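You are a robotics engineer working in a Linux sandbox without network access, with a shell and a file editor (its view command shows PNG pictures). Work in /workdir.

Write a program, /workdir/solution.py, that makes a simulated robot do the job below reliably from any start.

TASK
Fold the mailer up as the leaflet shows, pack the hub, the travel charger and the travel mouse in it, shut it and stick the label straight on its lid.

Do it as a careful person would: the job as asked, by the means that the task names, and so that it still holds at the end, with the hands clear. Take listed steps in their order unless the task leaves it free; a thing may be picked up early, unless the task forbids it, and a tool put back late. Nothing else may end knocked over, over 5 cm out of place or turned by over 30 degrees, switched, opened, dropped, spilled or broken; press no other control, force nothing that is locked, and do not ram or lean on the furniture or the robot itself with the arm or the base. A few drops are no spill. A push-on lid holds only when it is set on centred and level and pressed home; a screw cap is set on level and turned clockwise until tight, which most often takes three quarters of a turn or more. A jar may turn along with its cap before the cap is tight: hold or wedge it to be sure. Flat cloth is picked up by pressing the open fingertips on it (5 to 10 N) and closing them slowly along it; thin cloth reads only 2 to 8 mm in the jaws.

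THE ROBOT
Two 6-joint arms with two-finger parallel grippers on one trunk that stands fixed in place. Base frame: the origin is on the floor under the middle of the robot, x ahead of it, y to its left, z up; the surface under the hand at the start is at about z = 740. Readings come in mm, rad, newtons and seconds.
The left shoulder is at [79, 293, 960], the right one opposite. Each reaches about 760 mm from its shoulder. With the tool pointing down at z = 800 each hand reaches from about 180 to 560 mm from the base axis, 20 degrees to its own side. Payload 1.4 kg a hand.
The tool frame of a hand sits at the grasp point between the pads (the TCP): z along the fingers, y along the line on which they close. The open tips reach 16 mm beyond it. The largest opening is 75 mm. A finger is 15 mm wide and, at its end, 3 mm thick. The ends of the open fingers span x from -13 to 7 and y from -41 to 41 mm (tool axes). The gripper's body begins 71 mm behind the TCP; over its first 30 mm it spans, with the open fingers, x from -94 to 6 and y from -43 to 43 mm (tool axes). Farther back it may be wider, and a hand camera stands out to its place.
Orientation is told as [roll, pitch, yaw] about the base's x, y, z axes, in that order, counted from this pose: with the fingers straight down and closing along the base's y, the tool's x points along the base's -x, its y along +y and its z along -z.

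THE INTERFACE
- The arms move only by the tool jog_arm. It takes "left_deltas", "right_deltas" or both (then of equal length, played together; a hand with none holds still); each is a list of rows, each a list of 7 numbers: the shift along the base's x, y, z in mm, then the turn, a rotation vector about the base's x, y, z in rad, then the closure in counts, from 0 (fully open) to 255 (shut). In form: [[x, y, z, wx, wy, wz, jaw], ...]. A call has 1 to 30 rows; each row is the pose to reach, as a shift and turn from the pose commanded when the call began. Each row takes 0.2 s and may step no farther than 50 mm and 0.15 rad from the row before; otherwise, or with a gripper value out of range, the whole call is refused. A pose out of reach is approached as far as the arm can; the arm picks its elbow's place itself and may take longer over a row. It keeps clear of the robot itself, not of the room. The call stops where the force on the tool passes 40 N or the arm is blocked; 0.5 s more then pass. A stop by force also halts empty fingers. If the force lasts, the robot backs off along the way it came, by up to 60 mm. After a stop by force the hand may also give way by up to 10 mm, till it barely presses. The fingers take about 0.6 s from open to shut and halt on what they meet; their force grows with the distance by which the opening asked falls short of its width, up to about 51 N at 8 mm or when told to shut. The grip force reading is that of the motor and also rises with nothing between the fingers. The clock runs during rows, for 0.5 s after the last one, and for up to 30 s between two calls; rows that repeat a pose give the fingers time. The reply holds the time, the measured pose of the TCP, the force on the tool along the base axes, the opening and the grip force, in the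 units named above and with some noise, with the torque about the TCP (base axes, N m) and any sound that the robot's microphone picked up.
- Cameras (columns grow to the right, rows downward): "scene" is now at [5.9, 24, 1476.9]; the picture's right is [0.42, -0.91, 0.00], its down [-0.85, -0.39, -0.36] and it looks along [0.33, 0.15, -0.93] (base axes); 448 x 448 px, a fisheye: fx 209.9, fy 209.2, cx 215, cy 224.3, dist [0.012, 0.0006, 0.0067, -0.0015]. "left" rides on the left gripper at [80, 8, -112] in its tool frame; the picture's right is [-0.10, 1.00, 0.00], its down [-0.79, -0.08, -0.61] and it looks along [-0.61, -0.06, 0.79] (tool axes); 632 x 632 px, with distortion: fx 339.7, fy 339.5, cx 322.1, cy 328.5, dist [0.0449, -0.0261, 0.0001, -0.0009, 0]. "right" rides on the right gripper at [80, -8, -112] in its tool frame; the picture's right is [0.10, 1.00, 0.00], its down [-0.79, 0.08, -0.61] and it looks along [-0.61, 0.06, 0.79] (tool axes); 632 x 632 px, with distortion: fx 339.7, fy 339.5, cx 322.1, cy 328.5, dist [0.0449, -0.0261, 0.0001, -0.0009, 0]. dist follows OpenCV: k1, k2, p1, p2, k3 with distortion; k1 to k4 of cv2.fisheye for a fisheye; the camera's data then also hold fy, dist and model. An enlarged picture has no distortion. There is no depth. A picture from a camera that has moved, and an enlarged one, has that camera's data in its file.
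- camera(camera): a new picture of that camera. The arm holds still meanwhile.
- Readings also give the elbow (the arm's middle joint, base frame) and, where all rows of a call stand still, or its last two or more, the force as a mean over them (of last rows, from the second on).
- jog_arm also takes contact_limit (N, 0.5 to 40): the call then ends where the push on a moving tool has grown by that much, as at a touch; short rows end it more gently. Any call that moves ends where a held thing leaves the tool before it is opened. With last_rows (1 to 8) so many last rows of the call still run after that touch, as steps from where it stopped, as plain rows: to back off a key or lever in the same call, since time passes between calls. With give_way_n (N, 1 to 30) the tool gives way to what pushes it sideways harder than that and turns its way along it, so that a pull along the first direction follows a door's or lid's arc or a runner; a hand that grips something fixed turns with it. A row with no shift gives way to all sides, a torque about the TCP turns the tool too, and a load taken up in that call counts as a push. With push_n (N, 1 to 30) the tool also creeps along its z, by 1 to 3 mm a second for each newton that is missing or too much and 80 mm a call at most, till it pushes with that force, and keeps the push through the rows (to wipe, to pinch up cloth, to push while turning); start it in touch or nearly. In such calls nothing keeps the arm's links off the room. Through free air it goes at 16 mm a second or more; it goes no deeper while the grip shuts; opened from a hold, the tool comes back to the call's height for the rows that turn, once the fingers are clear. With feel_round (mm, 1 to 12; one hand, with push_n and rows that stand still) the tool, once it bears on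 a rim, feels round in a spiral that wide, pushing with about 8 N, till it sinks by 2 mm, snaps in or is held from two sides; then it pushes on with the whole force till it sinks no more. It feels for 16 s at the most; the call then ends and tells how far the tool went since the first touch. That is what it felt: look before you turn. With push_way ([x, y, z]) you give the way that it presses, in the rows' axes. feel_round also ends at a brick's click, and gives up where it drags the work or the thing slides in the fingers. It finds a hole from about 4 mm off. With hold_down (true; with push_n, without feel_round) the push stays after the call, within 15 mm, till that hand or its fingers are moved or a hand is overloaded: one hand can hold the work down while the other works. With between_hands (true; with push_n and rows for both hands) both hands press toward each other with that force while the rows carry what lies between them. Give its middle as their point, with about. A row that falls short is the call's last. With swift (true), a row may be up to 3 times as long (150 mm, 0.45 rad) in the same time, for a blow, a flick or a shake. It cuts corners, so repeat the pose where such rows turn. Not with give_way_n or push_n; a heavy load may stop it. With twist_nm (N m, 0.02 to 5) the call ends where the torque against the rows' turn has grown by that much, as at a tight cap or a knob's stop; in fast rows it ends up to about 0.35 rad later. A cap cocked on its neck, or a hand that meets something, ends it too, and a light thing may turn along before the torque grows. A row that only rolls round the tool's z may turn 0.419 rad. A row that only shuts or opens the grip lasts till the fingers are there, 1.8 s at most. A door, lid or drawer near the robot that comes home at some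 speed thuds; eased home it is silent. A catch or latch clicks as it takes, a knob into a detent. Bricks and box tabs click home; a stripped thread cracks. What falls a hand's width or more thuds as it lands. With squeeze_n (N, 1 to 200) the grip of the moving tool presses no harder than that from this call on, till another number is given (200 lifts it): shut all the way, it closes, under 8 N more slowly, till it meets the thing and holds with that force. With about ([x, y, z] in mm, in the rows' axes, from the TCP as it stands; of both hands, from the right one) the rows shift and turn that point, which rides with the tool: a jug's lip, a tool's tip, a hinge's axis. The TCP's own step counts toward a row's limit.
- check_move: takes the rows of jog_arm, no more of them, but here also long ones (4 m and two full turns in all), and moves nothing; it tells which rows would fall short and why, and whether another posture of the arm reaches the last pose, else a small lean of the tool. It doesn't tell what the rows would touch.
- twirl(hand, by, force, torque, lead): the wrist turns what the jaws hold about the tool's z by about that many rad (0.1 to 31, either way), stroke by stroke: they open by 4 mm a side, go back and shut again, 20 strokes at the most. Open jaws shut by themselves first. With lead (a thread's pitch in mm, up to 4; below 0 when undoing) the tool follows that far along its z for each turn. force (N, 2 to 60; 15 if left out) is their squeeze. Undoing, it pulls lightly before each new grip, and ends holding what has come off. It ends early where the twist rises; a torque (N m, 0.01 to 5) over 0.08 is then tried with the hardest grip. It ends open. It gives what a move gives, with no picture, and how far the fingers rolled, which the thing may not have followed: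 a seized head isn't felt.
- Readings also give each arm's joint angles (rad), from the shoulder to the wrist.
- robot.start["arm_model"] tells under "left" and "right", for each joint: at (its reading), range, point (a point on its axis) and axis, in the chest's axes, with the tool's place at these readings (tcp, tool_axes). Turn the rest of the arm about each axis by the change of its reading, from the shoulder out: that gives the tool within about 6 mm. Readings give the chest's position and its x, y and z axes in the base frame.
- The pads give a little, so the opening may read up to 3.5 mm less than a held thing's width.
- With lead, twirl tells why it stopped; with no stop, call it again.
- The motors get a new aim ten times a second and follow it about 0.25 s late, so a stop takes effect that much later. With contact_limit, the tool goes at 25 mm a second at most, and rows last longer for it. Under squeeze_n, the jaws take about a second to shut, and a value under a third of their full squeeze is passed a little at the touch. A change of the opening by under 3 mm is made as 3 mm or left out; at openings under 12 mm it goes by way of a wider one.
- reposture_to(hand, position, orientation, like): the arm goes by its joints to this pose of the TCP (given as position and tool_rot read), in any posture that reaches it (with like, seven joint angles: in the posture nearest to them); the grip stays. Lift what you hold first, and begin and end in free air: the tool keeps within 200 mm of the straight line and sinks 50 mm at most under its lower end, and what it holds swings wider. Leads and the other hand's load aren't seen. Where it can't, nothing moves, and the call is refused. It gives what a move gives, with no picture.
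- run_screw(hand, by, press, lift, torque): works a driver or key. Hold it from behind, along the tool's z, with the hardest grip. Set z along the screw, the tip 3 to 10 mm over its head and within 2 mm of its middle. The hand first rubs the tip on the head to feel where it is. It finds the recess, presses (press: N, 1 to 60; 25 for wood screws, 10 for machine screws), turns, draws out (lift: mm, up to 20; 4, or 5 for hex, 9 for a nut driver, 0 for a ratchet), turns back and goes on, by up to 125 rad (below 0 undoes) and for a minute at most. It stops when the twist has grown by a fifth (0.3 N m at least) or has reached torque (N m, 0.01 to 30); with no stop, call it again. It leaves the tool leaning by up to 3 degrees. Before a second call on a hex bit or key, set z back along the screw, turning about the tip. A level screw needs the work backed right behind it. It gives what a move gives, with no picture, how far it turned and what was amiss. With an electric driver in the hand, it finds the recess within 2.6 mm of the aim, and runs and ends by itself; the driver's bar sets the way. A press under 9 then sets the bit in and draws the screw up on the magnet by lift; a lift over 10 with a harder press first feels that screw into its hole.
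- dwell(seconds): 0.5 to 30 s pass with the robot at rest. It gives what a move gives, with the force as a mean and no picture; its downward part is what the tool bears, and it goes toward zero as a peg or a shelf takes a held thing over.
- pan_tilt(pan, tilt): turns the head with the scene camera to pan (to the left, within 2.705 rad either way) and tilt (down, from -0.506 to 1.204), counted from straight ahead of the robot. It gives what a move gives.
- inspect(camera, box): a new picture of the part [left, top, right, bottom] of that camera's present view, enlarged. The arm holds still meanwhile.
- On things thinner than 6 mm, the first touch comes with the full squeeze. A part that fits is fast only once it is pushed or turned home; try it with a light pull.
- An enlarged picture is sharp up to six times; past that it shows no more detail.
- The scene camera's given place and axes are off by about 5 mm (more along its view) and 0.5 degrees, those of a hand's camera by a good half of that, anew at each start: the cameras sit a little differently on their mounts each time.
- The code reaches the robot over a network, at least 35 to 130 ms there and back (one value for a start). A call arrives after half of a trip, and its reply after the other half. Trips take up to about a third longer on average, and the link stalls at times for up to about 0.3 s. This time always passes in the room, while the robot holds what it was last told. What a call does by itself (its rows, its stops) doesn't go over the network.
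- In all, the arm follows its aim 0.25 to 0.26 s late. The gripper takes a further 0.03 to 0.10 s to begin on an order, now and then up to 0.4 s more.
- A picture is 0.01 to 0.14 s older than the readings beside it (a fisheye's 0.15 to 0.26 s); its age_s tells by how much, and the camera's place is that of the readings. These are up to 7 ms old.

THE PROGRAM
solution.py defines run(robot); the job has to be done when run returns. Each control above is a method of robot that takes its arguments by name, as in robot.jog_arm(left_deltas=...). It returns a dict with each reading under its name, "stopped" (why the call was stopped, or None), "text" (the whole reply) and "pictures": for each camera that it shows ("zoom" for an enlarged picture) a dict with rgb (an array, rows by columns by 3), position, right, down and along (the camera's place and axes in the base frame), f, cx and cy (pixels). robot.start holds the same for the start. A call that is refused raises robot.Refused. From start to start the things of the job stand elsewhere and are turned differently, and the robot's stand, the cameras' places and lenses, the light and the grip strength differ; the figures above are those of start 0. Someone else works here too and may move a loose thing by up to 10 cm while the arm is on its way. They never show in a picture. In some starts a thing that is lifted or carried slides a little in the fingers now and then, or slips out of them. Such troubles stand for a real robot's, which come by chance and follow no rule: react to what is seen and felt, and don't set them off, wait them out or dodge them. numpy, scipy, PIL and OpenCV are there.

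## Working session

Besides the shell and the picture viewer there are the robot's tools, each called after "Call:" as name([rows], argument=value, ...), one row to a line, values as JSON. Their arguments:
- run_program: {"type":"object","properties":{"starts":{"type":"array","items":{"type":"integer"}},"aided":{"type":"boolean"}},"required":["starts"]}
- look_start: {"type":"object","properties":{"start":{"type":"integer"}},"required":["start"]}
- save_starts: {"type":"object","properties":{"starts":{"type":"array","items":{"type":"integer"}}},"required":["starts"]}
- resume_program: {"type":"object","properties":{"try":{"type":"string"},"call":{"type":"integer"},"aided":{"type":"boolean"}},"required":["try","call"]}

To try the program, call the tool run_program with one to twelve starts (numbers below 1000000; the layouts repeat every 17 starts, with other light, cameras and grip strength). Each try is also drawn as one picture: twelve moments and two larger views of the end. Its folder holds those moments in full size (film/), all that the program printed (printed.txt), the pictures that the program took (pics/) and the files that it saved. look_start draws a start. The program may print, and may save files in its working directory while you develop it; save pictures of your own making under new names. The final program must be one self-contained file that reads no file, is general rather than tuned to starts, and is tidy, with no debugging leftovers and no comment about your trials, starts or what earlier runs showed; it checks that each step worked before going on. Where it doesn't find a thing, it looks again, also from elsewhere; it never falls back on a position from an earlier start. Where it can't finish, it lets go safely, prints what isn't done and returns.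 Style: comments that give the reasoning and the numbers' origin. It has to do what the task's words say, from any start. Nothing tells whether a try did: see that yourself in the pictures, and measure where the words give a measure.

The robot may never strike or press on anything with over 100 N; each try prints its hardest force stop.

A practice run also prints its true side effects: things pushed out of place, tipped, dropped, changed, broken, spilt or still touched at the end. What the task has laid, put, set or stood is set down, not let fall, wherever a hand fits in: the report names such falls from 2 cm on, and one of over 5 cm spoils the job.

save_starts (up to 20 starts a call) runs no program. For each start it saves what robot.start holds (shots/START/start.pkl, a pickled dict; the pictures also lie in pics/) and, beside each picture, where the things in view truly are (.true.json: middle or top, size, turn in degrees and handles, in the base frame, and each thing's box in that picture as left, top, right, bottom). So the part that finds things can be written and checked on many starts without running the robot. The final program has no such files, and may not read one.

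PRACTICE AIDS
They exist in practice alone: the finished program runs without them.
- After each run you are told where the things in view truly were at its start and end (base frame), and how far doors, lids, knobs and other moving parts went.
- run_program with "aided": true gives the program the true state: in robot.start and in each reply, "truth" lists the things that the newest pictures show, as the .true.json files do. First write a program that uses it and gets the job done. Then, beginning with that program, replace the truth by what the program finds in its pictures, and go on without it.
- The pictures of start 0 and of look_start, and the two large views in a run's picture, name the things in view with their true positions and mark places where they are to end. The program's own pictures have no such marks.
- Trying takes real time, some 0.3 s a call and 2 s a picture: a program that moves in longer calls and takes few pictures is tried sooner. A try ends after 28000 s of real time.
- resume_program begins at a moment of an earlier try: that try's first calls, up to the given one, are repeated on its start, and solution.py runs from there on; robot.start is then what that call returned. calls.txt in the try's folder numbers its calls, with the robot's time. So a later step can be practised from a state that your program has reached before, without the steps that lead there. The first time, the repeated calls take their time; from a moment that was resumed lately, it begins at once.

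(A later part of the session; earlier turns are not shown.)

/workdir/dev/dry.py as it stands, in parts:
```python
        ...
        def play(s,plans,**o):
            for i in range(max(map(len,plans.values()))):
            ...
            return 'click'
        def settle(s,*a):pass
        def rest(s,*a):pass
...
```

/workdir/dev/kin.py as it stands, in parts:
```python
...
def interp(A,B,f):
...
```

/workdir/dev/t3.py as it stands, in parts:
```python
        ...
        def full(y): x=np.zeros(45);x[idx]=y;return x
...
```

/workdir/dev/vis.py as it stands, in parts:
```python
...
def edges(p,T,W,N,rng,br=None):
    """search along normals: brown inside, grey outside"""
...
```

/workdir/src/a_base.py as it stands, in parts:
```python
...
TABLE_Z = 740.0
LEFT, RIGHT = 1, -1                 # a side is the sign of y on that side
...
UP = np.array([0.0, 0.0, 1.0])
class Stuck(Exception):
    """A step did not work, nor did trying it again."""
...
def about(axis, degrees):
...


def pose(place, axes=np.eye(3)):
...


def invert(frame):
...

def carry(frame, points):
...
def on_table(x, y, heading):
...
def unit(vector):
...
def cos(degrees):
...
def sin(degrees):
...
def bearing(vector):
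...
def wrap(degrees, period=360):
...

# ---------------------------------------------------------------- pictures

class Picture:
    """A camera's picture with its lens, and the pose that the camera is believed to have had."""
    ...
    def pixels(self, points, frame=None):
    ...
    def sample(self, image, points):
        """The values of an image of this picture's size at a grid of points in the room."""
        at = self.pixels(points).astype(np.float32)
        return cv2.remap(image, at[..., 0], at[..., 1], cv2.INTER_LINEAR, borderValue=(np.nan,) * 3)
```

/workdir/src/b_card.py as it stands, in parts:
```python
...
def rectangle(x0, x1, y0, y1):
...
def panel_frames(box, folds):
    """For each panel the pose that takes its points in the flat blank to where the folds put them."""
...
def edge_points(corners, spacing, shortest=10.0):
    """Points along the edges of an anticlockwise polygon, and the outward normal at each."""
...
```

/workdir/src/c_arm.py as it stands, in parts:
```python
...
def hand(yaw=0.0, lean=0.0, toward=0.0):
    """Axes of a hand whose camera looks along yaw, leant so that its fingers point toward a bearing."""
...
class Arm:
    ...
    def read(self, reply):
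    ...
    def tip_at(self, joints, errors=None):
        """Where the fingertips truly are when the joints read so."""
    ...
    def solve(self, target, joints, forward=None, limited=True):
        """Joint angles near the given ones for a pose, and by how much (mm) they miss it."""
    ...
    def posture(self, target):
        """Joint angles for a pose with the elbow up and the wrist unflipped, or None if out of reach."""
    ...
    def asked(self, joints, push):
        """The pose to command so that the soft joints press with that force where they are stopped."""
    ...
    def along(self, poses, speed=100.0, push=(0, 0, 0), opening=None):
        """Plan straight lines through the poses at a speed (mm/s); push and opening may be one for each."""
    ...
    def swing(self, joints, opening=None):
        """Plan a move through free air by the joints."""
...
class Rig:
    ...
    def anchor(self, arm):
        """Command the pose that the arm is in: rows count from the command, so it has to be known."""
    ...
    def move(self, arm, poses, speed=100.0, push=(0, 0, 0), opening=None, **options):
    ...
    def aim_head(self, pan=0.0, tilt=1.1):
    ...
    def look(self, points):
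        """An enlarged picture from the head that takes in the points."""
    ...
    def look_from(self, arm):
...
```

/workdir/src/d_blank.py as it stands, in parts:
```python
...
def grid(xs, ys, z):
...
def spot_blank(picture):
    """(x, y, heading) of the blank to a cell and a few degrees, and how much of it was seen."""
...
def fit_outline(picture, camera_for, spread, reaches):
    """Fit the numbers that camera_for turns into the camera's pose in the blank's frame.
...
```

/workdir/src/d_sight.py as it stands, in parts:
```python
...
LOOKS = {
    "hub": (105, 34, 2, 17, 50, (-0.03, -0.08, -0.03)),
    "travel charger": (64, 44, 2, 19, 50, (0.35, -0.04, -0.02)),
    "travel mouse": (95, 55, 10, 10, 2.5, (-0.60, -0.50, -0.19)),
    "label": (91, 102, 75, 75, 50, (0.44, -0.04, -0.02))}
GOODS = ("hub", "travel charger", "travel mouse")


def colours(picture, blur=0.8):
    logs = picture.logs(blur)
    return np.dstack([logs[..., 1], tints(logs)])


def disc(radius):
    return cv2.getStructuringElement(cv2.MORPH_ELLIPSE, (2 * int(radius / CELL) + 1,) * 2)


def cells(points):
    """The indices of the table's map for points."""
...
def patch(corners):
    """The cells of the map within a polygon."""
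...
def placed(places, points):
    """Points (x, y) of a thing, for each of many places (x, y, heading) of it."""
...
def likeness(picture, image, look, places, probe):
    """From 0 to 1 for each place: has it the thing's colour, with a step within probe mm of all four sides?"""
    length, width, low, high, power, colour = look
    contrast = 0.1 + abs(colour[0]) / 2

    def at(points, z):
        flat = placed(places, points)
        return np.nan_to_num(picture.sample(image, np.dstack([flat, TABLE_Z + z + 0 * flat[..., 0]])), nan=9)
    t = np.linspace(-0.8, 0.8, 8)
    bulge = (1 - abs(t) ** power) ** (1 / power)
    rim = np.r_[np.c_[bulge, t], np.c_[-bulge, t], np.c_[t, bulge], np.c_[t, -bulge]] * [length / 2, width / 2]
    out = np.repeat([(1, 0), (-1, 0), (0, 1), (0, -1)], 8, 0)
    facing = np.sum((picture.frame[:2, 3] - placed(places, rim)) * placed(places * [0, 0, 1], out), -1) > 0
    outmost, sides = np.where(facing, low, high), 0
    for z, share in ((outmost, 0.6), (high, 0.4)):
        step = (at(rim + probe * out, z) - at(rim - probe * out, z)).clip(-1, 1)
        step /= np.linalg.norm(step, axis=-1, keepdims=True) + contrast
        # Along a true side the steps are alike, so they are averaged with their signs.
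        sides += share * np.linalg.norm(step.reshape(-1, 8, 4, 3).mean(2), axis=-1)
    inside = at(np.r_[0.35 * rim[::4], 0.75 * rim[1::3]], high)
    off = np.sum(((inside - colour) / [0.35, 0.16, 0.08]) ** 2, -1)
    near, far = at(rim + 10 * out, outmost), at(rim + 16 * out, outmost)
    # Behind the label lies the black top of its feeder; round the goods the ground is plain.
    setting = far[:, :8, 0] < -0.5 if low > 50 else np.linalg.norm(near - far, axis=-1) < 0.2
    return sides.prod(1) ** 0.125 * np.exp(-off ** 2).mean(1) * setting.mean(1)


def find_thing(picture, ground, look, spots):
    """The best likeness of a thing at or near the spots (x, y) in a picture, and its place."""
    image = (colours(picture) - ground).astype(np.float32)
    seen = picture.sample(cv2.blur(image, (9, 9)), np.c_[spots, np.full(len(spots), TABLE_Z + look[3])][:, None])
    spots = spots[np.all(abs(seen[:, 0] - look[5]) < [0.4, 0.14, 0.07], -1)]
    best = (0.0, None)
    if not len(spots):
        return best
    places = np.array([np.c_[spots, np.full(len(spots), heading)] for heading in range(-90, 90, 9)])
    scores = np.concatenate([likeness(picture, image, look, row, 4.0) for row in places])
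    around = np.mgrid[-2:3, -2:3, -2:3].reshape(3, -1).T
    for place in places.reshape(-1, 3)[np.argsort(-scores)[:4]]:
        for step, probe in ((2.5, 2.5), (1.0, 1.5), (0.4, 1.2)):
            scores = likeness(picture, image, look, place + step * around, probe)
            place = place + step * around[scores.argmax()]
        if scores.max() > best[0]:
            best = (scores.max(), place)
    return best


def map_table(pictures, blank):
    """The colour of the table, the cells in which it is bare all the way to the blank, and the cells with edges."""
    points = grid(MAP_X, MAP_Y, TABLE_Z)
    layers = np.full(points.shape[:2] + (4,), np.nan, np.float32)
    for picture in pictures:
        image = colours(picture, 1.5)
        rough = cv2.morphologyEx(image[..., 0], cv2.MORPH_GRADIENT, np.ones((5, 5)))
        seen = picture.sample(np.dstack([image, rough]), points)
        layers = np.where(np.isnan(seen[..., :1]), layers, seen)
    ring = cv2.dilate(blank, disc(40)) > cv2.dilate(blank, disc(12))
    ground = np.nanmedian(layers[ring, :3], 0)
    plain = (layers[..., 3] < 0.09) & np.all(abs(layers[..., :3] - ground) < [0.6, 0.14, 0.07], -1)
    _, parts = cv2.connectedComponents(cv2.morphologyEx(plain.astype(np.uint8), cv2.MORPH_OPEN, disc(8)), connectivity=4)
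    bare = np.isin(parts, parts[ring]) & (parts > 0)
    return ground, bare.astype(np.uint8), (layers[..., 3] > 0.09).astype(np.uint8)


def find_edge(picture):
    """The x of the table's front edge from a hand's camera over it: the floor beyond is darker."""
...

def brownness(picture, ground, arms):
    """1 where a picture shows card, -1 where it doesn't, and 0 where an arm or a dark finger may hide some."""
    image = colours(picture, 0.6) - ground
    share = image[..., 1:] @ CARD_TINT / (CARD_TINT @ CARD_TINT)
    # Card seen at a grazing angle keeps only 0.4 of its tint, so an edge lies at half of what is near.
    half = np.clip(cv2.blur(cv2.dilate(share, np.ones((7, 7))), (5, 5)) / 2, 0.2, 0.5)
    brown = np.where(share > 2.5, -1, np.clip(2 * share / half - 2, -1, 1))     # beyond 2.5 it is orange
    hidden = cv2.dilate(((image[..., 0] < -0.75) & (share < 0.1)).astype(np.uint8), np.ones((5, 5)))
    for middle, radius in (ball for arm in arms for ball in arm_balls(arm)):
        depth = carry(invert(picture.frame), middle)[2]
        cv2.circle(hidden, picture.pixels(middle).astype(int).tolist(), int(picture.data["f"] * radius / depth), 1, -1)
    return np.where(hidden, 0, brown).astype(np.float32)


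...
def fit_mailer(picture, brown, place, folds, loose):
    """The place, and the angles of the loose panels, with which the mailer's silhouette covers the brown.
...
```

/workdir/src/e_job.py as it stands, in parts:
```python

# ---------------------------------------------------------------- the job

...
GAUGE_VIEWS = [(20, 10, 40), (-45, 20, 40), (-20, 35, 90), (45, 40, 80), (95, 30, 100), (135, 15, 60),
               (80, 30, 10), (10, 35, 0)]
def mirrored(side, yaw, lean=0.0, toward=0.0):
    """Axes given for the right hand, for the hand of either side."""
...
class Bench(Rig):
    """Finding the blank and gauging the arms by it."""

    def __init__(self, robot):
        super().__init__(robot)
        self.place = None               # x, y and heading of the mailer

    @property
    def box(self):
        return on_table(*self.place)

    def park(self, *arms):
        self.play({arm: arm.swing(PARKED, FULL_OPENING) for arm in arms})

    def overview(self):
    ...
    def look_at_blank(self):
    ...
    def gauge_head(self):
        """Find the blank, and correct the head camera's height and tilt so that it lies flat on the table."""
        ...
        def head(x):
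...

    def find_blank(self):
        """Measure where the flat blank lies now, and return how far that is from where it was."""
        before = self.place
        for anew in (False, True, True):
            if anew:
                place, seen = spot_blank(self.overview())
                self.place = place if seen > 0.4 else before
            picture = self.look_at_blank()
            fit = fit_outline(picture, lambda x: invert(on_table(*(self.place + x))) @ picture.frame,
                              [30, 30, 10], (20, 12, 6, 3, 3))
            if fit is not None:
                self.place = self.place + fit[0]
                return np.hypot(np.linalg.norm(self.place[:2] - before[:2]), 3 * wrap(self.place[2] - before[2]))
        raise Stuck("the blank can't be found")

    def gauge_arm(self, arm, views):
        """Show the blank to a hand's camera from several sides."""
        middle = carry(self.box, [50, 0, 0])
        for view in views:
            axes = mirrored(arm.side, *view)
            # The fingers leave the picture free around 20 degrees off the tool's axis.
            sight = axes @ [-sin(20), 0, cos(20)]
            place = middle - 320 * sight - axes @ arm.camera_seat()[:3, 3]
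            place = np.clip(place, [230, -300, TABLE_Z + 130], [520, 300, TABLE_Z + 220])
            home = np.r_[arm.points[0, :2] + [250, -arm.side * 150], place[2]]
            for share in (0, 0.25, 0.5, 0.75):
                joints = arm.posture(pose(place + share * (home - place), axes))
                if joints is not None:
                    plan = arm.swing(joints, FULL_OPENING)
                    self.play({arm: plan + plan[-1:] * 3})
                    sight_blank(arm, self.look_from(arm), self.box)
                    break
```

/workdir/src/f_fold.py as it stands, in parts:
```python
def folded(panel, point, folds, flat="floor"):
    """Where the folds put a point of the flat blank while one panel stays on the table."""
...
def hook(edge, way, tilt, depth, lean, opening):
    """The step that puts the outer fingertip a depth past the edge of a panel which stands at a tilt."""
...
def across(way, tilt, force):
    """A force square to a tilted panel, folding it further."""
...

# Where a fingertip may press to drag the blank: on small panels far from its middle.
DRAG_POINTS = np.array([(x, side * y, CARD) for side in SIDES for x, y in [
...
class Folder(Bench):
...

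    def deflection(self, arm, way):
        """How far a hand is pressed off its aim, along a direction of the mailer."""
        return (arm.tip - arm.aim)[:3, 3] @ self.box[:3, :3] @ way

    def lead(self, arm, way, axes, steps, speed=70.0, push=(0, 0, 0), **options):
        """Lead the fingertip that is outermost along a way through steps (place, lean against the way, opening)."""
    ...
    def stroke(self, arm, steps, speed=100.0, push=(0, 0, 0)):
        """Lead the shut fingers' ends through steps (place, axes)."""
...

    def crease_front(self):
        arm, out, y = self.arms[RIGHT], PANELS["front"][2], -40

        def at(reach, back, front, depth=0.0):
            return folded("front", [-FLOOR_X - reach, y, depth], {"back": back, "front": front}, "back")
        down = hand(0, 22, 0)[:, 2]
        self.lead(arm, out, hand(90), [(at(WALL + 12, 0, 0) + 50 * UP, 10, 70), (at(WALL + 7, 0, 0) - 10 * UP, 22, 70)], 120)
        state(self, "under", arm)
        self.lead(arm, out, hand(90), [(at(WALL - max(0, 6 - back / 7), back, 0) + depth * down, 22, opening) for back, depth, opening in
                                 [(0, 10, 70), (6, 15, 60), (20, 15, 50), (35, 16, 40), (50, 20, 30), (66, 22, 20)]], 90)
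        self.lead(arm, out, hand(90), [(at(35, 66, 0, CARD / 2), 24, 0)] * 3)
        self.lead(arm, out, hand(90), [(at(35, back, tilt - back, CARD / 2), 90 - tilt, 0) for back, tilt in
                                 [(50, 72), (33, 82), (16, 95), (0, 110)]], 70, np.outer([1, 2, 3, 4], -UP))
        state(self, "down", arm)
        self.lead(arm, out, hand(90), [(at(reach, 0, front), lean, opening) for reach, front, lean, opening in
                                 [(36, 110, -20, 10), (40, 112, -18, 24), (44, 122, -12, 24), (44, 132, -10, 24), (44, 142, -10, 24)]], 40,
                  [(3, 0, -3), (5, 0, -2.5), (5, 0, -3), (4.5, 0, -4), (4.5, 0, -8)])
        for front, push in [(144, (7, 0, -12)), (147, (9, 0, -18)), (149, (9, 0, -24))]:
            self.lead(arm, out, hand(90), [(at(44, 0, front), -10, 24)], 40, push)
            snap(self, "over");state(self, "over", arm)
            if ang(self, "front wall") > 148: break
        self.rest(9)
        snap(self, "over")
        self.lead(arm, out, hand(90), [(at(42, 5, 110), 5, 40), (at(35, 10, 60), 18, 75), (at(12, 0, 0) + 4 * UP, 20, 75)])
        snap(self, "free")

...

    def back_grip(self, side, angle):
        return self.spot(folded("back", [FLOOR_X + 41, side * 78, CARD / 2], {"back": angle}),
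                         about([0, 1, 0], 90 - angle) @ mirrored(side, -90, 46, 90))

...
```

```bash
cd /workdir
mkdir -p old && cp src/*.py old/ && git init -q 2>/dev/null; python3 - <<'E'
s=open('src/e_job.py').read()
s=s.replace("# ---------------------------------------------------------------- the job","# ---------------------------------------------------------------- looking round")
s=s.replace('''    """Finding the blank and gauging the arms by it."""''','''    """Gauging the arms, and keeping track of what lies where."""''')
s=s.replace('''heading of the mailer
''','''heading of the mailer
        self.folds = {}                 # the angle of each of its panels
        self.things = {}                # x, y and heading of the goods and of the label
        self.ground = None              # the table's colour to the head camera
        self.edge = None                # x of its front edge
        self.spots = None               # the places on it where a loose thing can lie
        self.heights = None             # map of what stands on it and has to stay
''')
a=s.index('    def find_blank');b=s.index('    def gauge_arm')
s=s[:a]+'''    def find_blank(self):
        """Measure where the flat blank lies now, and return how far that is from where it was."""
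        before = self.place
        for anew in (False, True, True):
            if anew:
                self.park(*self.arms.values())
                place, seen = spot_blank(self.overview())
                self.place = place if seen > 0.4 else before
            picture = self.look_at_blank()
            fit = fit_outline(picture, lambda x: invert(on_table(*(self.place + x))) @ picture.frame,
                              [30, 30, 10], (20, 12, 6, 3, 3))
            if fit is not None:
                self.place = self.place + fit[0]
                return np.linalg.norm(shift(before, self.place) * [1, 1, 3])
        raise Stuck("the blank can't be found")

'''+s[b:]
s=s.replace("def gauge_arm(self, arm, views):","def show_blank(self, arm):").replace("for view in views","for view in GAUGE_VIEWS")
s=s.replace('''        self.play({arm: arm.swing(PARKED, FULL_OPENING) for arm in arms})
''','''        self.rise(*arms)
        self.play({arm: arm.swing(PARKED, FULL_OPENING) for arm in arms})

    def rise(self, *arms, height=100.0):
        """Lift hands over the things on the table; those that are far out come nearer as they rise."""
        plans = {}
        for arm in arms:
            lack, way = TABLE_Z + height - arm.aim[2, 3], (arm.points[0] - arm.aim[:3, 3]) * [1, 1, 0]
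            for nearer in (0, 0.4, 1) if lack > 5 else ():
                target = pose(lack * (UP + nearer * unit(way))) @ arm.aim
                if arm.solve(target, arm.goal)[1] < 1:
                    plans[arm] = arm.along([target], 180)
                    break
        if plans:
            self.play(plans)
''')
s+='''
    def gauge(self):
        for arm in self.arms.values():
            self.anchor(arm)
        self.park(*self.arms.values())
        for tilt in (1.1, 1.0, 1.2):
            self.aim_head(tilt=tilt)
            if self.gauge_head():
                break
        else:
            raise Stuck("the blank can't be found")
        for arm in self.arms.values():
            for _ in range(3):
                arm.sightings, arm.errors = [], USUAL.copy()
                self.show_blank(arm)
                self.park(arm)
                # If the blank was moved meanwhile, the pictures don't belong together.
                if self.find_blank() < 2 and len(arm.sightings) >= 6:
                    break
            else:
                raise Stuck(f"the {arm.name} arm can't be gauged")

    def measure_edge(self):
        """The robot's own plate hides a near edge from the head, so the hand that will work there looks."""
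        arm = self.arms[RIGHT]
        for y in (-150, -250, -50):
            plan = arm.swing(arm.posture(pose([330, y, TABLE_Z + 130], hand(80, 10, 0))), FULL_OPENING)
            self.play({arm: plan + plan[-1:] * 3})
            self.edge = find_edge(self.look_from(arm))
            if self.edge is not None:
                return self.park(arm)
        raise Stuck("the table's edge can't be found")

    def tiles(self):
        return [self.look(grid([x - 150, x + 150], [y - 170, y + 170], TABLE_Z).reshape(-1, 3))
                for x in (330, 600) for y in (390, 130, -130, -420)]

    def seek(self, name, pictures=None):
        """Find a thing anywhere on the table. Parked arms hide its ends, so they then swing farther out."""
        best = (0.0, None)
        for swung in (0.0, -0.6, 0.4):
            if swung or pictures is None:
                self.rise(*self.arms.values())
                self.play({arm: arm.swing(PARKED + [swung, 0, 0, 0, 0, 0]) for arm in self.arms.values()})
                pictures = self.tiles()
            spots = self.spots[name == "label"]
            for other, place in self.things.items():
                if other != name:
                    spots = spots[np.linalg.norm(spots - place[:2], axis=1) > (70 if other == "label" else 30)]
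            best = max([best] + [find_thing(picture, self.ground, LOOKS[name], spots) for picture in pictures],
                       key=lambda found: found[0])
            if best[0] > SURE:
                break
        if best[0] < LIKELY:
            raise Stuck(f"the {name} can't be found")
        self.things[name] = best[1]
        trace(self, "seek", name, best)

    def chart(self):
        """Find the label and the goods, and map what else stands on the table."""
        pictures, free = self.tiles(), patch(placed(self.place, OUTLINE))
        self.ground, bare = map_table(pictures, free)
        free |= bare
        points = grid(MAP_X, MAP_Y, TABLE_Z)[..., :2]
        reach = np.min([np.linalg.norm(points - arm.points[0, :2], axis=-1) for arm in self.arms.values()], 0)
        # Goods have mostly table round them, unlike the drawings on the leaflet and the print on the label.
        ring = disc(76) - np.pad(disc(60), 4)
        around = cv2.filter2D(np.float32(free), -1, ring / ring.sum())
        self.spots = points[(around > 0.45) & (reach < 620)], points[(free == 0) & (reach < 680)]
        for name in ("label",) + GOODS[::-1]:
            self.seek(name, pictures)
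        eye = self.head.frame[:3, 3]
        for name in GOODS:
            foot = footprint(name, self.things[name], 8)
            hidden = eye[:2] + (foot - eye[:2]) * (1 + GOODS_HEIGHT / (eye[2] - TABLE_Z))
            free |= patch(foot) | patch(hidden)
        free[MAP_X < self.edge + 12] = 1
        fixed = cv2.morphologyEx(1 - free, cv2.MORPH_OPEN, disc(12))
        _, parts, stats, _ = cv2.connectedComponentsWithStats(fixed)
        small = stats[parts, cv2.CC_STAT_AREA] * CELL ** 2 < 100 ** 2
        self.heights = np.maximum(fixed * np.where(small, LOW, TALL), TALL * patch(footprint("label", self.things["label"])))

    def survey(self, *loose):
        """Measure the mailer's place, and the angles of the panels named; returns how far it has moved."""
        before, folds = self.place, self.folds
        for margin in (40, 160, 40, 40):
            frames = panel_frames(self.box, folds)
            corners = np.concatenate([carry(frames[name], np.pad(PANELS[name][3], ((0, 0), (0, 1)))) for name in PANELS])
            picture = self.look(np.r_[corners + [margin, margin, 0], corners - [margin, margin, 0]])
            brown = brownness(picture, self.ground, self.edge, self.arms.values())
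            last, (self.place, self.folds, covered) = self.place, fit_mailer(picture, brown, self.place, folds, loose)
            trace(self, "survey", picture, loose, covered)
            if margin < 100 and covered > 0.6 and np.linalg.norm(shift(last, self.place) * [1, 1, 3]) < 25:
                return np.linalg.norm(shift(before, self.place) * [1, 1, 2])
        raise Stuck("the mailer isn't to be seen as it should be")
'''
open('src/e_job.py','w').write(s)

s=open('src/a_base.py').read()
s=s.replace('''

# ---------------------------------------------------------------- pictures''','''

def shift(place, goal):
    """From one place (x, y, heading) to another."""
    return np.array([goal[0] - place[0], goal[1] - place[1], wrap(goal[2] - place[2])])


# ---------------------------------------------------------------- pictures''')
open('src/a_base.py','w').write(s)

s=open('src/d_sight.py').read()
s=s.replace('''"travel mouse")

''','''"travel mouse")
GOODS_HEIGHT = 23.0
LOW, TALL = 45.0, 82.0              # heights allowed for a small thing that has to stay, and for a large one
SURE, LIKELY = 0.35, 0.22           # a thing in plain view has a likeness of 0.4 to 0.7


def footprint(name, place, margin=0.0):
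    x, y = np.array(LOOKS[name][:2]) / 2 + margin
    return placed(place, rectangle(-x, x, -y, y))

''',1)
s=s.replace("    contrast = 0.1 + abs(colour[0]) / 2\n","").replace("+ contrast","+ (0.3 if low > 50 else 0.12)").replace("[0.35, 0.16, 0.08]","([0.3, 0.15, 0.07] + np.abs(colour) / 4)")
s=s.replace('''    return ground, bare.astype(np.uint8), (layers[..., 3] > 0.09).astype(np.uint8)''','''    return ground, bare.astype(np.uint8)''').replace("the table, the cells in which it is bare all the way to the blank, and the cells with edges.","the table, and the cells in which it is bare all the way to the blank.")
s=s.replace('''    seen = picture.sample(cv2.blur(image, (9, 9)), np.c_[spots, np.full(len(spots), TABLE_Z + look[3])][:, None])
    spots = spots[np.all(abs(seen[:, 0] - look[5]) < [0.4, 0.14, 0.07], -1)]
''','''    # Only spots of its colour are tried, and only those with an edge in every direction.
    rough = cv2.morphologyEx(image[..., 0], cv2.MORPH_GRADIENT, np.ones((5, 5)))
    tops = np.c_[spots, np.full(len(spots), TABLE_Z + look[3])][:, None]
    tops = tops[np.all(abs(picture.sample(cv2.blur(image, (9, 9)), tops)[:, 0] - look[5]) < [0.45, 0.14, 0.07], -1)]
    rays = np.arange(12, look[0] * 0.75, 2)[:, None] * [[[cos(a), sin(a), 0]] for a in range(0, 360, 60)]
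    edged = picture.sample(rough, tops[:, None] + rays).max(-1) > 0.05
    spots = tops[edged.sum(1) >= 5, 0, :2]
''')
s=s.replace("def brownness(picture, ground, arms):","def brownness(picture, ground, edge, arms):").replace('''    return np.where(hidden''','''    # The room's floor, beyond the table's edge, is brownish too.
    beyond = np.c_[rectangle(100, edge + 3, -600, 600), [TABLE_Z] * 4]
    cv2.fillConvexPoly(hidden, np.int32(picture.pixels(beyond)), 1)
    return np.where(hidden''')
open('src/d_sight.py','w').write(s)

s=open('src/a_base.py').read()
s=s.replace('''        """The values of an image of this picture's size at a grid of points in the room."""
        at = self.pixels(points).astype(np.float32)
        return cv2.remap(image, at[..., 0], at[..., 1], cv2.INTER_LINEAR, borderValue=(np.nan,) * 3)''','''        """The values of an image of this picture's size at points in the room; nan outside it."""
        at = self.pixels(points).astype(np.float32).reshape(-1, 2)
        rows = np.pad(at, ((0, 1024 - len(at) % 1024), (0, 0))).reshape(-1, 1024, 2)    # remap takes only grids
        values = cv2.remap(image, rows, None, cv2.INTER_LINEAR, borderValue=(np.nan,) * 4)
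        return values.reshape(rows.size // 2, -1)[:len(at)].reshape(np.shape(points)[:-1] + image.shape[2:])''')
open('src/a_base.py','w').write(s)
E
mv src/e_job.py src/e_bench.py
cat > src/e_move.py <<'E'


# ---------------------------------------------------------------- moving the mailer about

MIDDLE = np.array([[45.0, 0.0]])    # of the smallest circle round the flat blank
# Where a fingertip may press to drag the blank; the first of them lie on the floor's side of its back crease.
DRAG_POINTS = np.array([(x, side * y) for x, y in [
    (30, 185), (-30, 185), (30, 130), (-30, 130), (-85, 122), (-85, 40), (0, 60), (85, 122), (180, 110), (245, 55),
    (170, 30)] for side in SIDES])
# Corners of a hand in its own frame: x, y for shut fingers, z, and the share of the opening that adds to y.
HAND_CORNERS = np.array([(x, side * y, z, side * share) for side in SIDES for x, y, z, share in [
    (0, 3, 0, 0.5), (6, 10, -26, 0.5), (-30, 10, -26, 0.5), (6, 19, -47, 0.5), (-52, 19, -47, 0.5), (6, 24, -82, 0.5),
    (-93, 24, -66, 0.5), (-3, 43, -102, 0), (-82, 43, -82, 0), (102, 20, -124, 0), (102, 20, -154, 0)]])


def spread(zones):
    """Points that fill rectangles (x0, x1, y0, y1)."""
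    return np.concatenate([grid(np.linspace(x0, x1, 2 + int(abs(x1 - x0) / 25)),
                                np.linspace(y0, y1, 2 + int(abs(y1 - y0) / 25)), 0).reshape(-1, 3)
                           for x0, x1, y0, y1 in zones])


def distances(taken):
    """For each cell of the map how far it is from the cells taken; negative within them."""
    outside, inside = (cv2.distanceTransform(np.uint8(part), cv2.DIST_L2, 5) for part in (taken == 0, taken > 0))
    return CELL * np.minimum(outside - inside, 500)


def hindrance(arm, target, opening, heights):
    """How many corners of a hand would meet something at a pose; infinite if the arm can't take it."""
    joints = arm.posture(target)
    x, y, z = carry(target, HAND_CORNERS[:, :3] + opening * np.outer(HAND_CORNERS[:, 3], [0, 1, 0])).T
    # The plate that carries the arms ends at x = 160, between z = 790 and 855.
    if joints is None or np.any((joints < arm.low + 0.04) | (joints > arm.high - 0.04) | (joints[2] > 2.75)) \
            or np.any((x < 175) & (z > 782) & (z < 861)):
        return np.inf
    return np.sum(z - TABLE_Z < heights[cells(np.c_[x, y])] - 1)


class Mover(Bench):
    def spot(self, place, axes, point=(0, 0, 0)):
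        """The pose of a hand that has a point of its own at a place; place and axes in the mailer's frame."""
        return self.box @ pose(np.asarray(place, float) - axes @ point, axes)

    def travel(self, targets):
        """Swing hands {arm: (pose, opening)} through the air to poses that are high over the table."""
        self.rise(*targets)
        postures = {arm: arm.posture(target) for arm, (target, _) in targets.items()}
        if any(joints is None for joints in postures.values()):
            raise Stuck("a place is out of reach")
        self.play({arm: arm.swing(joints, targets[arm][1]) for arm, joints in postures.items()})

    def stand_by(self, *arms):
        """Beside the mailer the hands hide little of it, and can turn any way."""
        self.travel({arm: (self.beside(arm), arm.opening) for arm in arms})

    def beside(self, arm):
        return pose([self.place[0] - 45, self.place[1] + arm.side * 210, TABLE_Z + 110], mirrored(arm.side, 0, 25, 90))

    def hop(self, targets, height=70.0):
        """Bring hands {arm: (pose, opening)} to poses by way of a height over the table."""
        plans = {}
        for arm, (target, opening) in targets.items():
            ends = [pose([0, 0, max(0, TABLE_Z + height - end[2, 3])]) @ end for end in (arm.aim, target)]
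            plans[arm] = arm.along([*ends, target], 180, opening=[arm.opening, opening, opening])
        self.play(plans)
        self.settle(*targets)

    def hold(self, arm, place, axes, force=22.0, height=70.0):
        target = self.spot([*place, CARD], axes)
        self.hop({arm: (pose(20 * UP) @ target, 0)}, height)
        self.move(arm, [target, target], 40, [(0, 0, 0), -force * UP])

    def unhold(self, *arms):
        self.play({arm: arm.along([arm.tip, pose(30 * UP) @ arm.tip], 80) for arm in arms})

    def station(self, xs, ys, headings, liked, low, tall=()):
        """The place nearest to the one liked at which the zones of a step are free, and its cost.

        In the low zones nothing may stand; in the others only low things."""
        places = np.stack(np.meshgrid(xs, ys, headings), -1).reshape(-1, 3).astype(float)
        cost = np.linalg.norm((places - liked) * [2, 1, 4], axis=1)
        for zones, height in ((low, LOW), ([*low, *tall], TALL)):
            room = distances(self.heights >= height)[cells(placed(places, spread(zones)))].min(1)
            cost += 15 * np.maximum(0, 10 - room)
        return places[cost.argmin()], cost.min()

    def route(self, start, goal):
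        """Places, one drag apart, by which the flat blank gets to a goal without touching what has to stay."""
        room, turned = distances(self.heights), shift(start, goal)[2]
        rim = edge_points(OUTLINE, 40)[0][:, :2] - MIDDLE
        ends = placed([start, goal], MIDDLE)[:, 0]
        ways = [np.c_[[ends[0], by, by, ends[1]], start[2] + turned * np.array([0, *shares, 1])]
                for by in [ends[1], *grid(np.arange(self.edge + 130, 500, 20), np.arange(-200, 201, 20), 0).reshape(-1, 3)[:, :2]]
                for shares in ((1, 1), (0.5, 0.5), (0, 0), (0, 1), (0.25, 0.75))]

        def cost(way):
            gaps = room[cells(placed(np.linspace(way[:-1], way[1:], 10), rim))].min(-1)
            lengths = np.linalg.norm(np.diff(way, axis=0) * [1, 1, 3], axis=1)
            return lengths @ (1 + np.mean(np.maximum(0, 25 - gaps) ** 2, 0) / 40) + 30 * np.count_nonzero(lengths > 1)
        way, places = min(ways, key=cost), []
        for a, b in zip(way, way[1:]):
            count = int(np.ceil(max(abs(b - a) / [200, 200, 40]) - 0.02))
            places += [np.r_[placed(a + (b - a) * (i + 1) / count, -MIDDLE)[0], a[2] + (b - a)[2] * (i + 1) / count]
                       for i in range(count)]
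        return places

    def drag(self, goal, points):
        """Drag the blank to a place under two fingertips, each as far out on its own side as it can go."""
        tracks = placed(np.linspace(self.place, self.place + shift(self.place, goal), 6), points)
        ways = {}
        for arm in self.arms.values():
            for i in np.argsort(-(arm.side * tracks[..., 1]).min(0)):
                out = tracks[:, i] - arm.points[0, :2]
                # Beyond 400 mm from its shoulder a hand has to lean outward.
                lean = np.interp(np.linalg.norm(out, axis=1).max(), [380, 620], [0, 45])
                axes = hand(bearing(out[3]) - arm.side * 30, lean, bearing(out[3]))
                way = [pose([*point, TABLE_Z + CARD], axes) for point in tracks[:, i]]
                tried = [way[0], way[3], way[5], pose(100 * UP) @ way[0], pose(30 * UP) @ way[5]]
                if tracks[:, i, 0].min() > self.edge + 12 and not any(hindrance(arm, at, 0, self.heights) for at in tried):
                    ways[arm] = way
                    break
            else:
                raise Stuck("the blank is out of reach")
        self.travel({arm: (pose(100 * UP) @ way[0], 0) for arm, way in ways.items()})
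        self.hop({arm: (pose(25 * UP) @ way[0], 0) for arm, way in ways.items()})
        self.play({arm: arm.along(way[:1] * 2, 50, [(0, 0, 0), -7 * UP]) for arm, way in ways.items()})
        # Half of the 7 N is needed against the table's friction; what the soft arms still lag is then made up.
        slips = {arm: arm.tip[:3, 3] - way[0][:3, 3] for arm, way in ways.items()}
        pulls = {arm: 2.5 * unit(np.diff(way, axis=0)[:, :3, 3]) - 7 * UP for arm, way in ways.items()}
        self.play({arm: arm.along(way[1:], 80, pulls[arm]) for arm, way in ways.items()})
        for _ in range(4):
            lags = {arm: (way[-1][:3, 3] + slips[arm] - arm.tip[:3, 3]) * [1, 1, 0] for arm, way in ways.items()}
            trace(self, "lag", *lags.values())
            if max(map(np.linalg.norm, lags.values())) < 2:
                break
            self.play({arm: arm.along([pose(lag) @ arm.aim], 40, arm.push) for arm, lag in lags.items()})
        self.unhold(*ways)
        self.place = np.array(goal, float)
        self.park(*ways)

    def slide(self, goal, near_enough):
        """Bring the blank to a place, looking after each drag where it has got to."""
        flat, places = not self.folds, self.route(self.place, goal)
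        for _ in range(len(places) + 6):
            if len(places) <= 1 and near_enough(shift(self.place, goal)):
                return
            self.drag(places.pop(0) if places else goal, DRAG_POINTS if flat else DRAG_POINTS[:14])
            if (self.find_blank() if flat else self.survey("back")) > 40:
                places = self.route(self.place, goal)
            trace(self, "dragged", self.place, goal)
        raise Stuck("the blank doesn't slide to its place")
E
cat > src/e_pack.py <<'E'


# ---------------------------------------------------------------- the goods

# For each thing: the hand that packs it, its place (x, y, heading) in the box, where it passes the rim,
# the hand's lean along it, and its roll. Lean and roll keep the hand's body off the upright lid. Each
# is led in clear of the walls and then against one, which leaves the most room for the next.
BERTHS = {
    "hub": (LEFT, (33, -42, -90), (12, -26), 22, 18),
    "travel charger": (RIGHT, (-23, -43, 0), (-10, -40), 25, 0),
    "travel mouse": (LEFT, (0, 46, 0), (0, 42), 32, 0)}
GRIP_HEIGHT = 3.0                   # of the fingers' lowest corner over what a thing lies on


def grasp(name, place, lean, skew=0.0, roll=0.0):
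    """The pose of a hand that holds a thing across its width, leant along it and rolled about it."""
    height = GRIP_HEIGHT + 6 * sin(lean) + (LOOKS[name][1] + 16) / 2 * abs(sin(roll))
    return on_table(*place) @ pose([0, 0, height], about(UP, skew) @ about([1, 0, 0], roll) @ hand(0, lean))


def above(target):
    """From here the hand's camera sees a thing between the open fingers."""
    return pose(25 * UP) @ target @ pose([0, 0, -45])


class Packer(Mover):
    def heights_but(self, name):
        """The map of heights with the other goods in it, a little widened."""
        heights = self.heights
        for other in set(GOODS) & set(self.things) - {name}:
            heights = np.maximum(heights, (GOODS_HEIGHT + 5) * patch(footprint(other, self.things[other])))
        return cv2.dilate(heights, disc(4))

    def choose_grasp(self, name, place, packing):
        """(cost, arm, the thing's place with the heading that the hand takes, lean, skew, roll)."""
        heights, best = self.heights_but(name), (np.inf,)
        if packing:
            ways = [(0, BERTHS[name][0], BERTHS[name][3], 0, 0)]
        else:
            # Far things can only be taken askew or rolled; they then turn as the jaws shut.
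            skews = (0, 20, -20, 35, -35) if name == "hub" else (0, 15, -15)
            ways = sorted((abs(lean - 20) / 5 + abs(skew) / 2 + abs(roll) + 60 * (side != BERTHS[name][0]), side, lean, skew, roll)
                          for side in SIDES for lean in (0, 20, 40) for skew in skews for roll in (0, 10, -10))
        for cost, side, *way in ways:
            for flip in (0, 180) if cost < best[0] else ():
                arm, turned = self.arms[side], place + [0, 0, flip]
                target = grasp(name, turned, *way)
                total = cost + 25 * (hindrance(arm, target, LOOKS[name][1] + 20, heights) + hindrance(arm, above(target), 75, heights))
                if total < best[0]:
                    best = (total, arm, turned, *way)
        return best

    def sight(self, arm, name):
        """Look at a thing with the hand's camera. Returns how far it is from where it was thought to be."""
        picture, place = self.look_from(arm), self.things[name]
        around = footprint(name, place, 22)
        around = np.c_[np.concatenate(np.linspace(around, np.roll(around, 1, 0), 8)), np.full(32, TABLE_Z)]
        seen = picture.sample(colours(picture), around)
        seen = seen[seen[:, 0] > np.nanpercentile(seen[:, 0], 80) - 0.4]        # without the dark fingers
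        ground = np.r_[np.median(seen[:, 0]), np.percentile(seen[:, 1:], 30, axis=0)]
        score, found = find_thing(picture, ground, LOOKS[name], place[:2] + spread([(-9, 9, -9, 9)])[:0, :2].sum(0) + np.mgrid[-12:13:4, -12:13:4].reshape(2, -1).T)
        trace(self, "sight", picture, name, score, None if found is None else found - place)
        if score < LIKELY:
            return np.inf
        self.things[name] = found
        return np.linalg.norm(found[:2] - place[:2])

    def holds(self, arm, name):
        return -8 < arm.gap - LOOKS[name][1] < 8

    def pick(self, name, packing):
        """Take a thing up. Returns the hand and its lean, or None if that didn't work."""
        cost, *choice = self.choose_grasp(name, self.things[name], packing)
        if cost == np.inf:
            raise Stuck(f"the {name} is out of reach")
        arm, place, lean, skew, roll = choice
        target = grasp(name, place, lean, skew, roll)
        self.travel({arm: (above(target) @ pose([0, 0, -30]) if hindrance(arm, above(target) @ pose([0, 0, -30]), 0, self.heights) < np.inf else above(target), FULL_OPENING)})
        self.move(arm, [above(target)] * 2)
        self.settle(arm)
        if self.sight(arm, name) > 20:
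            return None
        place = np.r_[self.things[name][:2], place[2] + wrap(self.things[name][2] - place[2], 180)]
        target = grasp(name, place, lean, skew, roll)
        self.move(arm, [pose(30 * UP) @ target, target], 70, opening=min(FULL_OPENING, LOOKS[name][1] + 18 + abs(skew) / 2))
        self.move(arm, [target] * 6, opening=0, squeeze_n=25)
        trace(self, "gripped", arm)
        if self.holds(arm, name):
            self.move(arm, [pose(12 * UP) @ target, pose(25 * UP) @ target @ pose([0, 0, -25])], 70)
        if self.holds(arm, name):
            return arm, lean
        self.release(arm, FULL_OPENING, above(target))
        return None

    def release(self, arm, opening, *away):
        self.move(arm, [arm.aim] * 3, opening=min(opening, FULL_OPENING), squeeze_n=200)
        self.move(arm, away, 100)

    def set_aside(self, name, needed):
        """Put a thing down outside the cells needed, turned so that it can be taken for packing."""
        for _ in range(4):
            place = self.things[name]
            if not np.any(needed & patch(footprint(name, place))) and self.choose_grasp(name, place, True)[0] < 30:
                return
            held = self.pick(name, False)
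            if held:
                arm, lean = held
                self.things[name] = self.free_spot(name, arm, lean, needed)
                target = grasp(name, self.things[name], lean)
                self.bring(arm, target)
                self.move(arm, [pose(10 * UP) @ target, target], 70)
                self.release(arm, LOOKS[name][1] + 16, pose(30 * UP) @ target)
            self.seek(name)
            if held and np.linalg.norm(self.things[name][:2] - target[:2, 3]) < 15 and arm.side == BERTHS[name][0]:
                return

    def bring(self, arm, target):
        """Carry a thing to above a pose, no higher than what stands on the way asks for."""
        low = [arm.tip_at(step[0])[:3, 3] for step in arm.swing(arm.posture(pose(45 * UP) @ target))]
        height = max(45, 5 + cv2.dilate(self.heights, disc(50))[cells(low[2:-2] or low)].max())
        self.rise(arm, height=height + GRIP_HEIGHT)
        self.play({arm: arm.swing(arm.solve(pose(height * UP) @ target, arm.posture(pose(45 * UP) @ target))[0])})

    def free_spot(self, name, arm, lean, needed):
        packer, heights = self.arms[BERTHS[name][0]], self.heights_but(name)
        spots = self.spots[0][::5]
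        out = spots - packer.points[0, :2]
        places = np.concatenate([np.c_[spots, bearing(out.T) + turned] for turned in (0, 40, -40)])
        corners = placed(places, spread([np.repeat(LOOKS[name][:2], 2) * [-0.5, 0.5, -0.5, 0.5]]))
        room = np.min([distances(needed)[cells(corners)] - 12, distances(heights)[cells(corners)] - 30,
                       corners[..., 0] - self.edge - 25], axis=(0, 2))
        cost = np.linalg.norm(places[:, :2] - self.things[name][:2], axis=1) + 20 * np.maximum(0, -room)
        reach = np.linalg.norm(places[:, :2] - arm.points[0, :2], axis=1)
        for place in places[np.argsort(cost + 1000 * (reach > 530))]:
            target = grasp(name, place, lean)
            if self.choose_grasp(name, place, True)[0] == 0 and not any(
                    hindrance(arm, at, FULL_OPENING, heights) for at in (target, pose(45 * UP) @ target)):
                return place
        raise Stuck(f"there is no room to put the {name} aside")

    def pack(self, name):
        _, berth, entry, lean, roll = BERTHS[name]
        width = LOOKS[name][1]
        for _ in range(4):
            self.set_aside(name, patch(placed(self.place, rectangle(-110, 110, -170, 170))))
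            self.park(*self.arms.values())
            self.survey("lid")
            held = self.pick(name, True)
            if held:
                arm = held[0]

                def at(x, y, z):
                    tilted = pose([x, y, CARD + z + width / 2 * sin(roll)], about(UP, berth[2]) @ about([1, 0, 0], roll))
                    return self.box @ tilted @ invert(on_table(0, 0, 0)) @ grasp(name, (0, 0, 0), lean)
                self.bring(arm, at(0, arm.side * 230, -CARD))
                self.move(arm, [at(0, arm.side * 200, 70), at(-20, arm.side * 150, 70), at(-20, entry[1], 70), at(*entry, 62)], 120)
                self.settle(arm)
                trace(self, "over", arm)
                if self.holds(arm, name):
                    self.move(arm, [at(*entry, 40), at(*berth[:2], 26), at(*berth[:2], 0)], 40)
                    trace(self, "down", arm)
                    self.release(arm, arm.gap + 9, at(*berth[:2], 26), at(*entry, 60), at(-20, entry[1], 90))
                self.stand_by(arm)
            self.seek(name)
            if np.all(abs(carry(invert(self.box), [*self.things[name][:2], TABLE_Z])[:2]) < [FLOOR_X - 12, FLOOR_Y - 25]):
                return
        raise Stuck(f"the {name} doesn't get into the box")
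E
python3 - <<'E'
s=open('/workdir/src/e_pack.py').read()
s=s.replace(" + spread([(-9, 9, -9, 9)])[:0, :2].sum(0)","")
s=s.replace('''        self.travel({arm: (above(target) @ pose([0, 0, -30]) if hindrance(arm, above(target) @ pose([0, 0, -30]), 0, self.heights) < np.inf else above(target), FULL_OPENING)})
''','''        self.rise(arm)
        self.play({arm: arm.swing(arm.solve(pose(35 * UP) @ above(target), arm.posture(above(target)))[0], FULL_OPENING)})
''')
open('/workdir/src/e_pack.py','w').write(s)

s=open('/workdir/src/f_fold.py').read()
a=s.index('# Where a fingertip may press');b=s.index('    def deflection')
s=s[:a]+'''HOOK = np.array([[-FLOOR_X - WALL, -88.0]])      # where the flat blank's front edge is first lifted


class Folder(Packer):
'''+s[b:]
a=s.index('    def crease_front');b=s.index('    def back_grip')
s=s[:a]+'''    def prise(self):
        """Lift the front edge where it overhangs the table, till the back crease keeps a bend."""
        arm, holder, out = self.arms[RIGHT], self.arms[LEFT], PANELS["front"][2]
        axes = hand(90, -wrap(self.place[2]) * 2 / 3, -90)

        def edge(back, gap=0.0):
            return folded("front", [HOOK[0, 0] - gap, HOOK[0, 1], 0], {"back": back}, "back")
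        self.stand_by(holder, arm)
        self.hold(holder, (88, 10), about(UP, -self.place[2]) @ hand(-40, 40, -75))
        # The more the finger leans under the card the better, but the hand has to clear the robot's plate.
        self.lead(arm, out, hand(90), [(edge(0, -40) + 90 * UP, 6, 75)], 150)
        self.lead(arm, out, axes, [(edge(0, -25) + 12 * UP, 6, 75)], 150)
        self.settle(arm)
        for lean in (22, 18, 14, 11, 8, 6):
            depth = min(9, 75 * sin(lean) - CARD - 1)
            steps = [(edge(0, 4) + 8 * UP, lean, 75), (edge(0, 4) - depth * UP, lean, 75)]
            rows = [arm.row(arm.asked(arm.solve(at, arm.goal)[0], np.zeros(3)), 75) for at in self.fingers(out, axes, steps)]
            if "short" not in self.robot.check_move(right_deltas=rows)["text"]:
                break
        self.lead(arm, out, axes, steps, 50)
        trace(self, "under", arm, lean)
        press = -out * np.interp(lean, [6, 22], [3.0, 1.5])
        self.lead(arm, out, axes, [hook(edge(back), out, back, depth + back / 2, lean, 75) for back in (0, 6, 15)], 50, press)
        trace(self, "lifted", arm)
        self.lead(arm, out, hand(90), [hook(edge(back), out, back, 16, max(lean, back - 14), 75) for back in (28, 42)], 70, press / 2)
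        self.rest(4)
        trace(self, "prised", arm)
        self.lead(arm, out, hand(90), [hook(edge(24), out, 24, 10, max(lean, 12), 75), (edge(24, 4) + 50 * UP, 6, 75)], 70)
        self.unhold(holder)
        self.park(holder, arm)

    def crease_front(self, arm):
        holder, out, axes = self.arms[-arm.side], PANELS["front"][2], mirrored(arm.side, 90)

        def at(reach, back, front, depth=0.0):
            return folded("front", [-FLOOR_X - reach, arm.side * 40, depth], {"back": back, "front": front}, "back")
        down = hand(0, 22, 0)[:, 2]
        self.stand_by(holder, arm)
        self.hold(holder, (95, holder.side * 30), mirrored(holder.side, 60, 45, 110), height=50)
        self.lead(arm, out, axes, [(at(WALL + 8, 0, 0) + 70 * UP, 10, 70), (at(WALL + 7, 0, 0) + 5 * UP, 22, 70)], 120)
        trace(self, "under", arm)
        self.lead(arm, out, axes, [(at(WALL - max(0, 6 - back / 7), back, 0) + depth * down, 22, opening) for back, depth, opening in
                                 [(6, 12, 60), (20, 15, 50), (35, 16, 40), (50, 20, 30), (66, 22, 20)]], 90)
        self.lead(arm, out, axes, [(at(35, 66, 0, CARD / 2), 24, 0)] * 3)
        trace(self, "gripped", arm)
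        self.lead(arm, out, axes, [(at(35, back, tilt - back, CARD / 2), 90 - tilt, 0) for back, tilt in
                                 [(50, 72), (33, 82), (16, 95), (0, 110)]], 70, np.outer([1, 2, 3, 4], -UP))
        self.lead(arm, out, axes, [(at(reach, 0, front), lean, opening) for reach, front, lean, opening in
                                 [(36, 110, -20, 10), (40, 112, -18, 24), (44, 122, -12, 24), (44, 132, -10, 24), (44, 142, -10, 24)]], 40,
                  [(3, 0, -3), (5, 0, -2.5), (5, 0, -3), (4.5, 0, -4), (4.5, 0, -8)])
        for front, push in [(144, (7, 0, -12)), (147, (9, 0, -18)), (149, (9, 0, -24))]:
            self.lead(arm, out, axes, [(at(44, 0, front), -10, 24)], 40, push)
            trace(self, "over", arm)
        self.rest(9)
        self.lead(arm, out, axes, [(at(42, 5, 110), 5, 40), (at(35, 10, 60), 18, 75), (at(12, 0, 0) + 4 * UP, 20, 75)])
        trace(self, "free", arm)

    def raise_lid(self, arm):
        holder, out, axes, y = self.arms[-arm.side], PANELS["front"][2], mirrored(arm.side, 90), arm.side * 40
        angles = (10, 25, 40, 55, 68)
        self.lead(arm, out, axes, [hook(folded("floor", [-FLOOR_X, y, 0], {"back": back}, "back"), out, back, 14, 20, 75)
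                                 for back in angles], 100, [across(out, back, 1.5) for back in angles])
        self.rest(4)
        trace(self, "cranked", arm)

        def wall(back, front, depth=CARD / 2):
            return folded("front", [-FLOOR_X - 35, y, depth], {"back": back, "front": front}, "back")
        self.lead(arm, out, axes, [hook(folded("floor", [-FLOOR_X, y, 0], {"back": 30}, "back"), out, 30, 10, 15, 75),
                                 (wall(30, 75, -25), -12, 60)], 100)
        self.lead(arm, out, axes, [(wall(30, 74), -14, 0)] * 3)
        trace(self, "gripped", arm)
        self.move(holder, [holder.tip, pose(25 * UP) @ holder.tip, self.spot([60, holder.side * 190, 90], mirrored(holder.side, 60, 25, 90))], 150)
        self.lead(arm, out, axes, [(wall(15, 80), -5, 0), (wall(0, 85), 5, 0)], 70, [(0, 0, 0), -3 * UP])
        self.hold(holder, (10, holder.side * 195), mirrored(holder.side, 60, 38, 90), height=30)
        self.lead(arm, out, axes, [(wall(0, 85, -15), 5, 30), (wall(0, 85, -15) + 60 * UP, 5, 30)], 120)
        trace(self, "lid up", arm)

    def crease_back(self, arm):
        side, out = arm.side, PANELS["back"][2]

        def step(back, lid, inboard=20.0):
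            below = np.interp(back + lid, [0, 60, 90, 110], [25, 17, 8, 3])
            return (folded("tuck", [242, side * (87.3 - inboard), -below], {"back": back, "lid": lid}),
                    mirrored(side, np.interp(back, [50, 110], [-10, 60]), np.interp(back, [80, 140], [50, 30]), np.interp(back, [20, 70], [68, 90])))
        first = step(14, 0, -22)
        self.stroke(arm, [((0, side * 130, 150), mirrored(side, 20, 30, 70)), (first[0] + [-10, side * 25, 80], first[1]), first, step(14, 0)], 170)
        self.stroke(arm, [step(*angles) for angles in [(30, 3), (45, 8), (60, 12), (75, 15), (90, 16)]], 150)
        self.stroke(arm, [step(*angles) for angles in [(107, 17), (124, 18), (139, 18)]], 130, across(out, 140, 1.2))
        self.rest(8)
        trace(self, "back over", arm)
        self.stroke(arm, [step(*angles) for angles in [(120, 14), (100, 9), (80, 3), (68, 0), (68, 0, -50)]], 170)

'''+s[b:]
open('/workdir/src/f_fold.py','w').write(s)
E
grep -n "over" runs/051_start1/log.txt | cut -c1-160; sed -n 1,14p runs/052_start1/log.txt | cut -c1-170
```

```text
4:[82] over: box 352,-27,743 h0 TILT 2 B=2 F=136 RFe=-1
5:[82] over: box 352,-27,743 h0 TILT 2 B=2 F=136 RFe=-1 | r off [-6.9 -3.2 -1.9] F [-8  1  3] g24.2
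6:[84] over: box 352,-28,741 h0 B~0 F=139 RFe=-4
7:[84] over: box 352,-28,741 h0 B~0 F=139 RFe=-4 | r off [-7.4 -3.5 -4.9] F [-4  4  8] g24.4
8:[86] over: box 352,-28,741 h0 B~0 F=141 RFe=-8
9:[86] over: box 352,-28,741 h0 B~0 F=141 RFe=-8 | r off [-7.5 -3.4 -5.4] F [-9  1 12] g24.4
10:[88] over: box 352,-28,741 h0 B~0 F=143 RFe=-14
18:[110] over: box 353,-30,743 h1 TILT 1 B~139 F=85 LBe=-6 LFe=-1 RFe=-1 lid=19 tuck=1
19:[110] over: box 353,-30,743 h1 TILT 1 B~139 F=85 LBe=-6 LFe=-1 RFe=-1 lid=19 tuck=1 | r off [ 4.6 -0.9 -0.2] F [2 0 2] g0.0
RESUMED /workdir/ck/051_start1_115_t207.2.pkl 207.2
[119] sv: box 353,-14,741 h1 B~79 LBe=-1 LFe=-1 RFe=-1
CHECKPOINT free 052_start1 120
[125] back gripped: box 350,-6,742 h1 TILT 1 B=86 RFe=-1 Rw=-2 lid=7 | r off [-1.7 -2.4 -4. ] F [ 2 -1  9] g2.3
[126] sv: box 350,-6,742 h1 TILT 1 B=86 RFe=-1 Rw=-2 lid=7
[128] g: box 350,-6,742 h1 TILT 1 B=86 RFe=-1 Rw=-2 lid=7
[131] ear over: box 350,-6,742 h1 B=86 F=80 LBe=-1 LFe=144 Rw=-2 | l off [-2.3  0.4 -0.9] F [1 1 1] g0.0
[135] ear over: box 349,-7,742 h1 B=86 LBe=142 LFe=84 Rw=-2 | l off [ 2.5 -0.1  2.9] F [-2  1  1] g0.0
[137] sv: box 349,-7,742 h1 B=86 LBe=83 Rw=-2
CHECKPOINT ears 052_start1 138
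[140] lifted: box 348,4,764 h1 TILT 5 B=71 LBe=83 LFe=84 Rw=-2
[145] raised: box 351,-8,742 h1 B=86 LBe=83 LFe=84 Rw=-2 lid=7
[149] roll: box 351,-8,742 h1 B=86 LBe=83 LFe=84 Rw=-2
CHECKPOINT cage 052_start1 150
```

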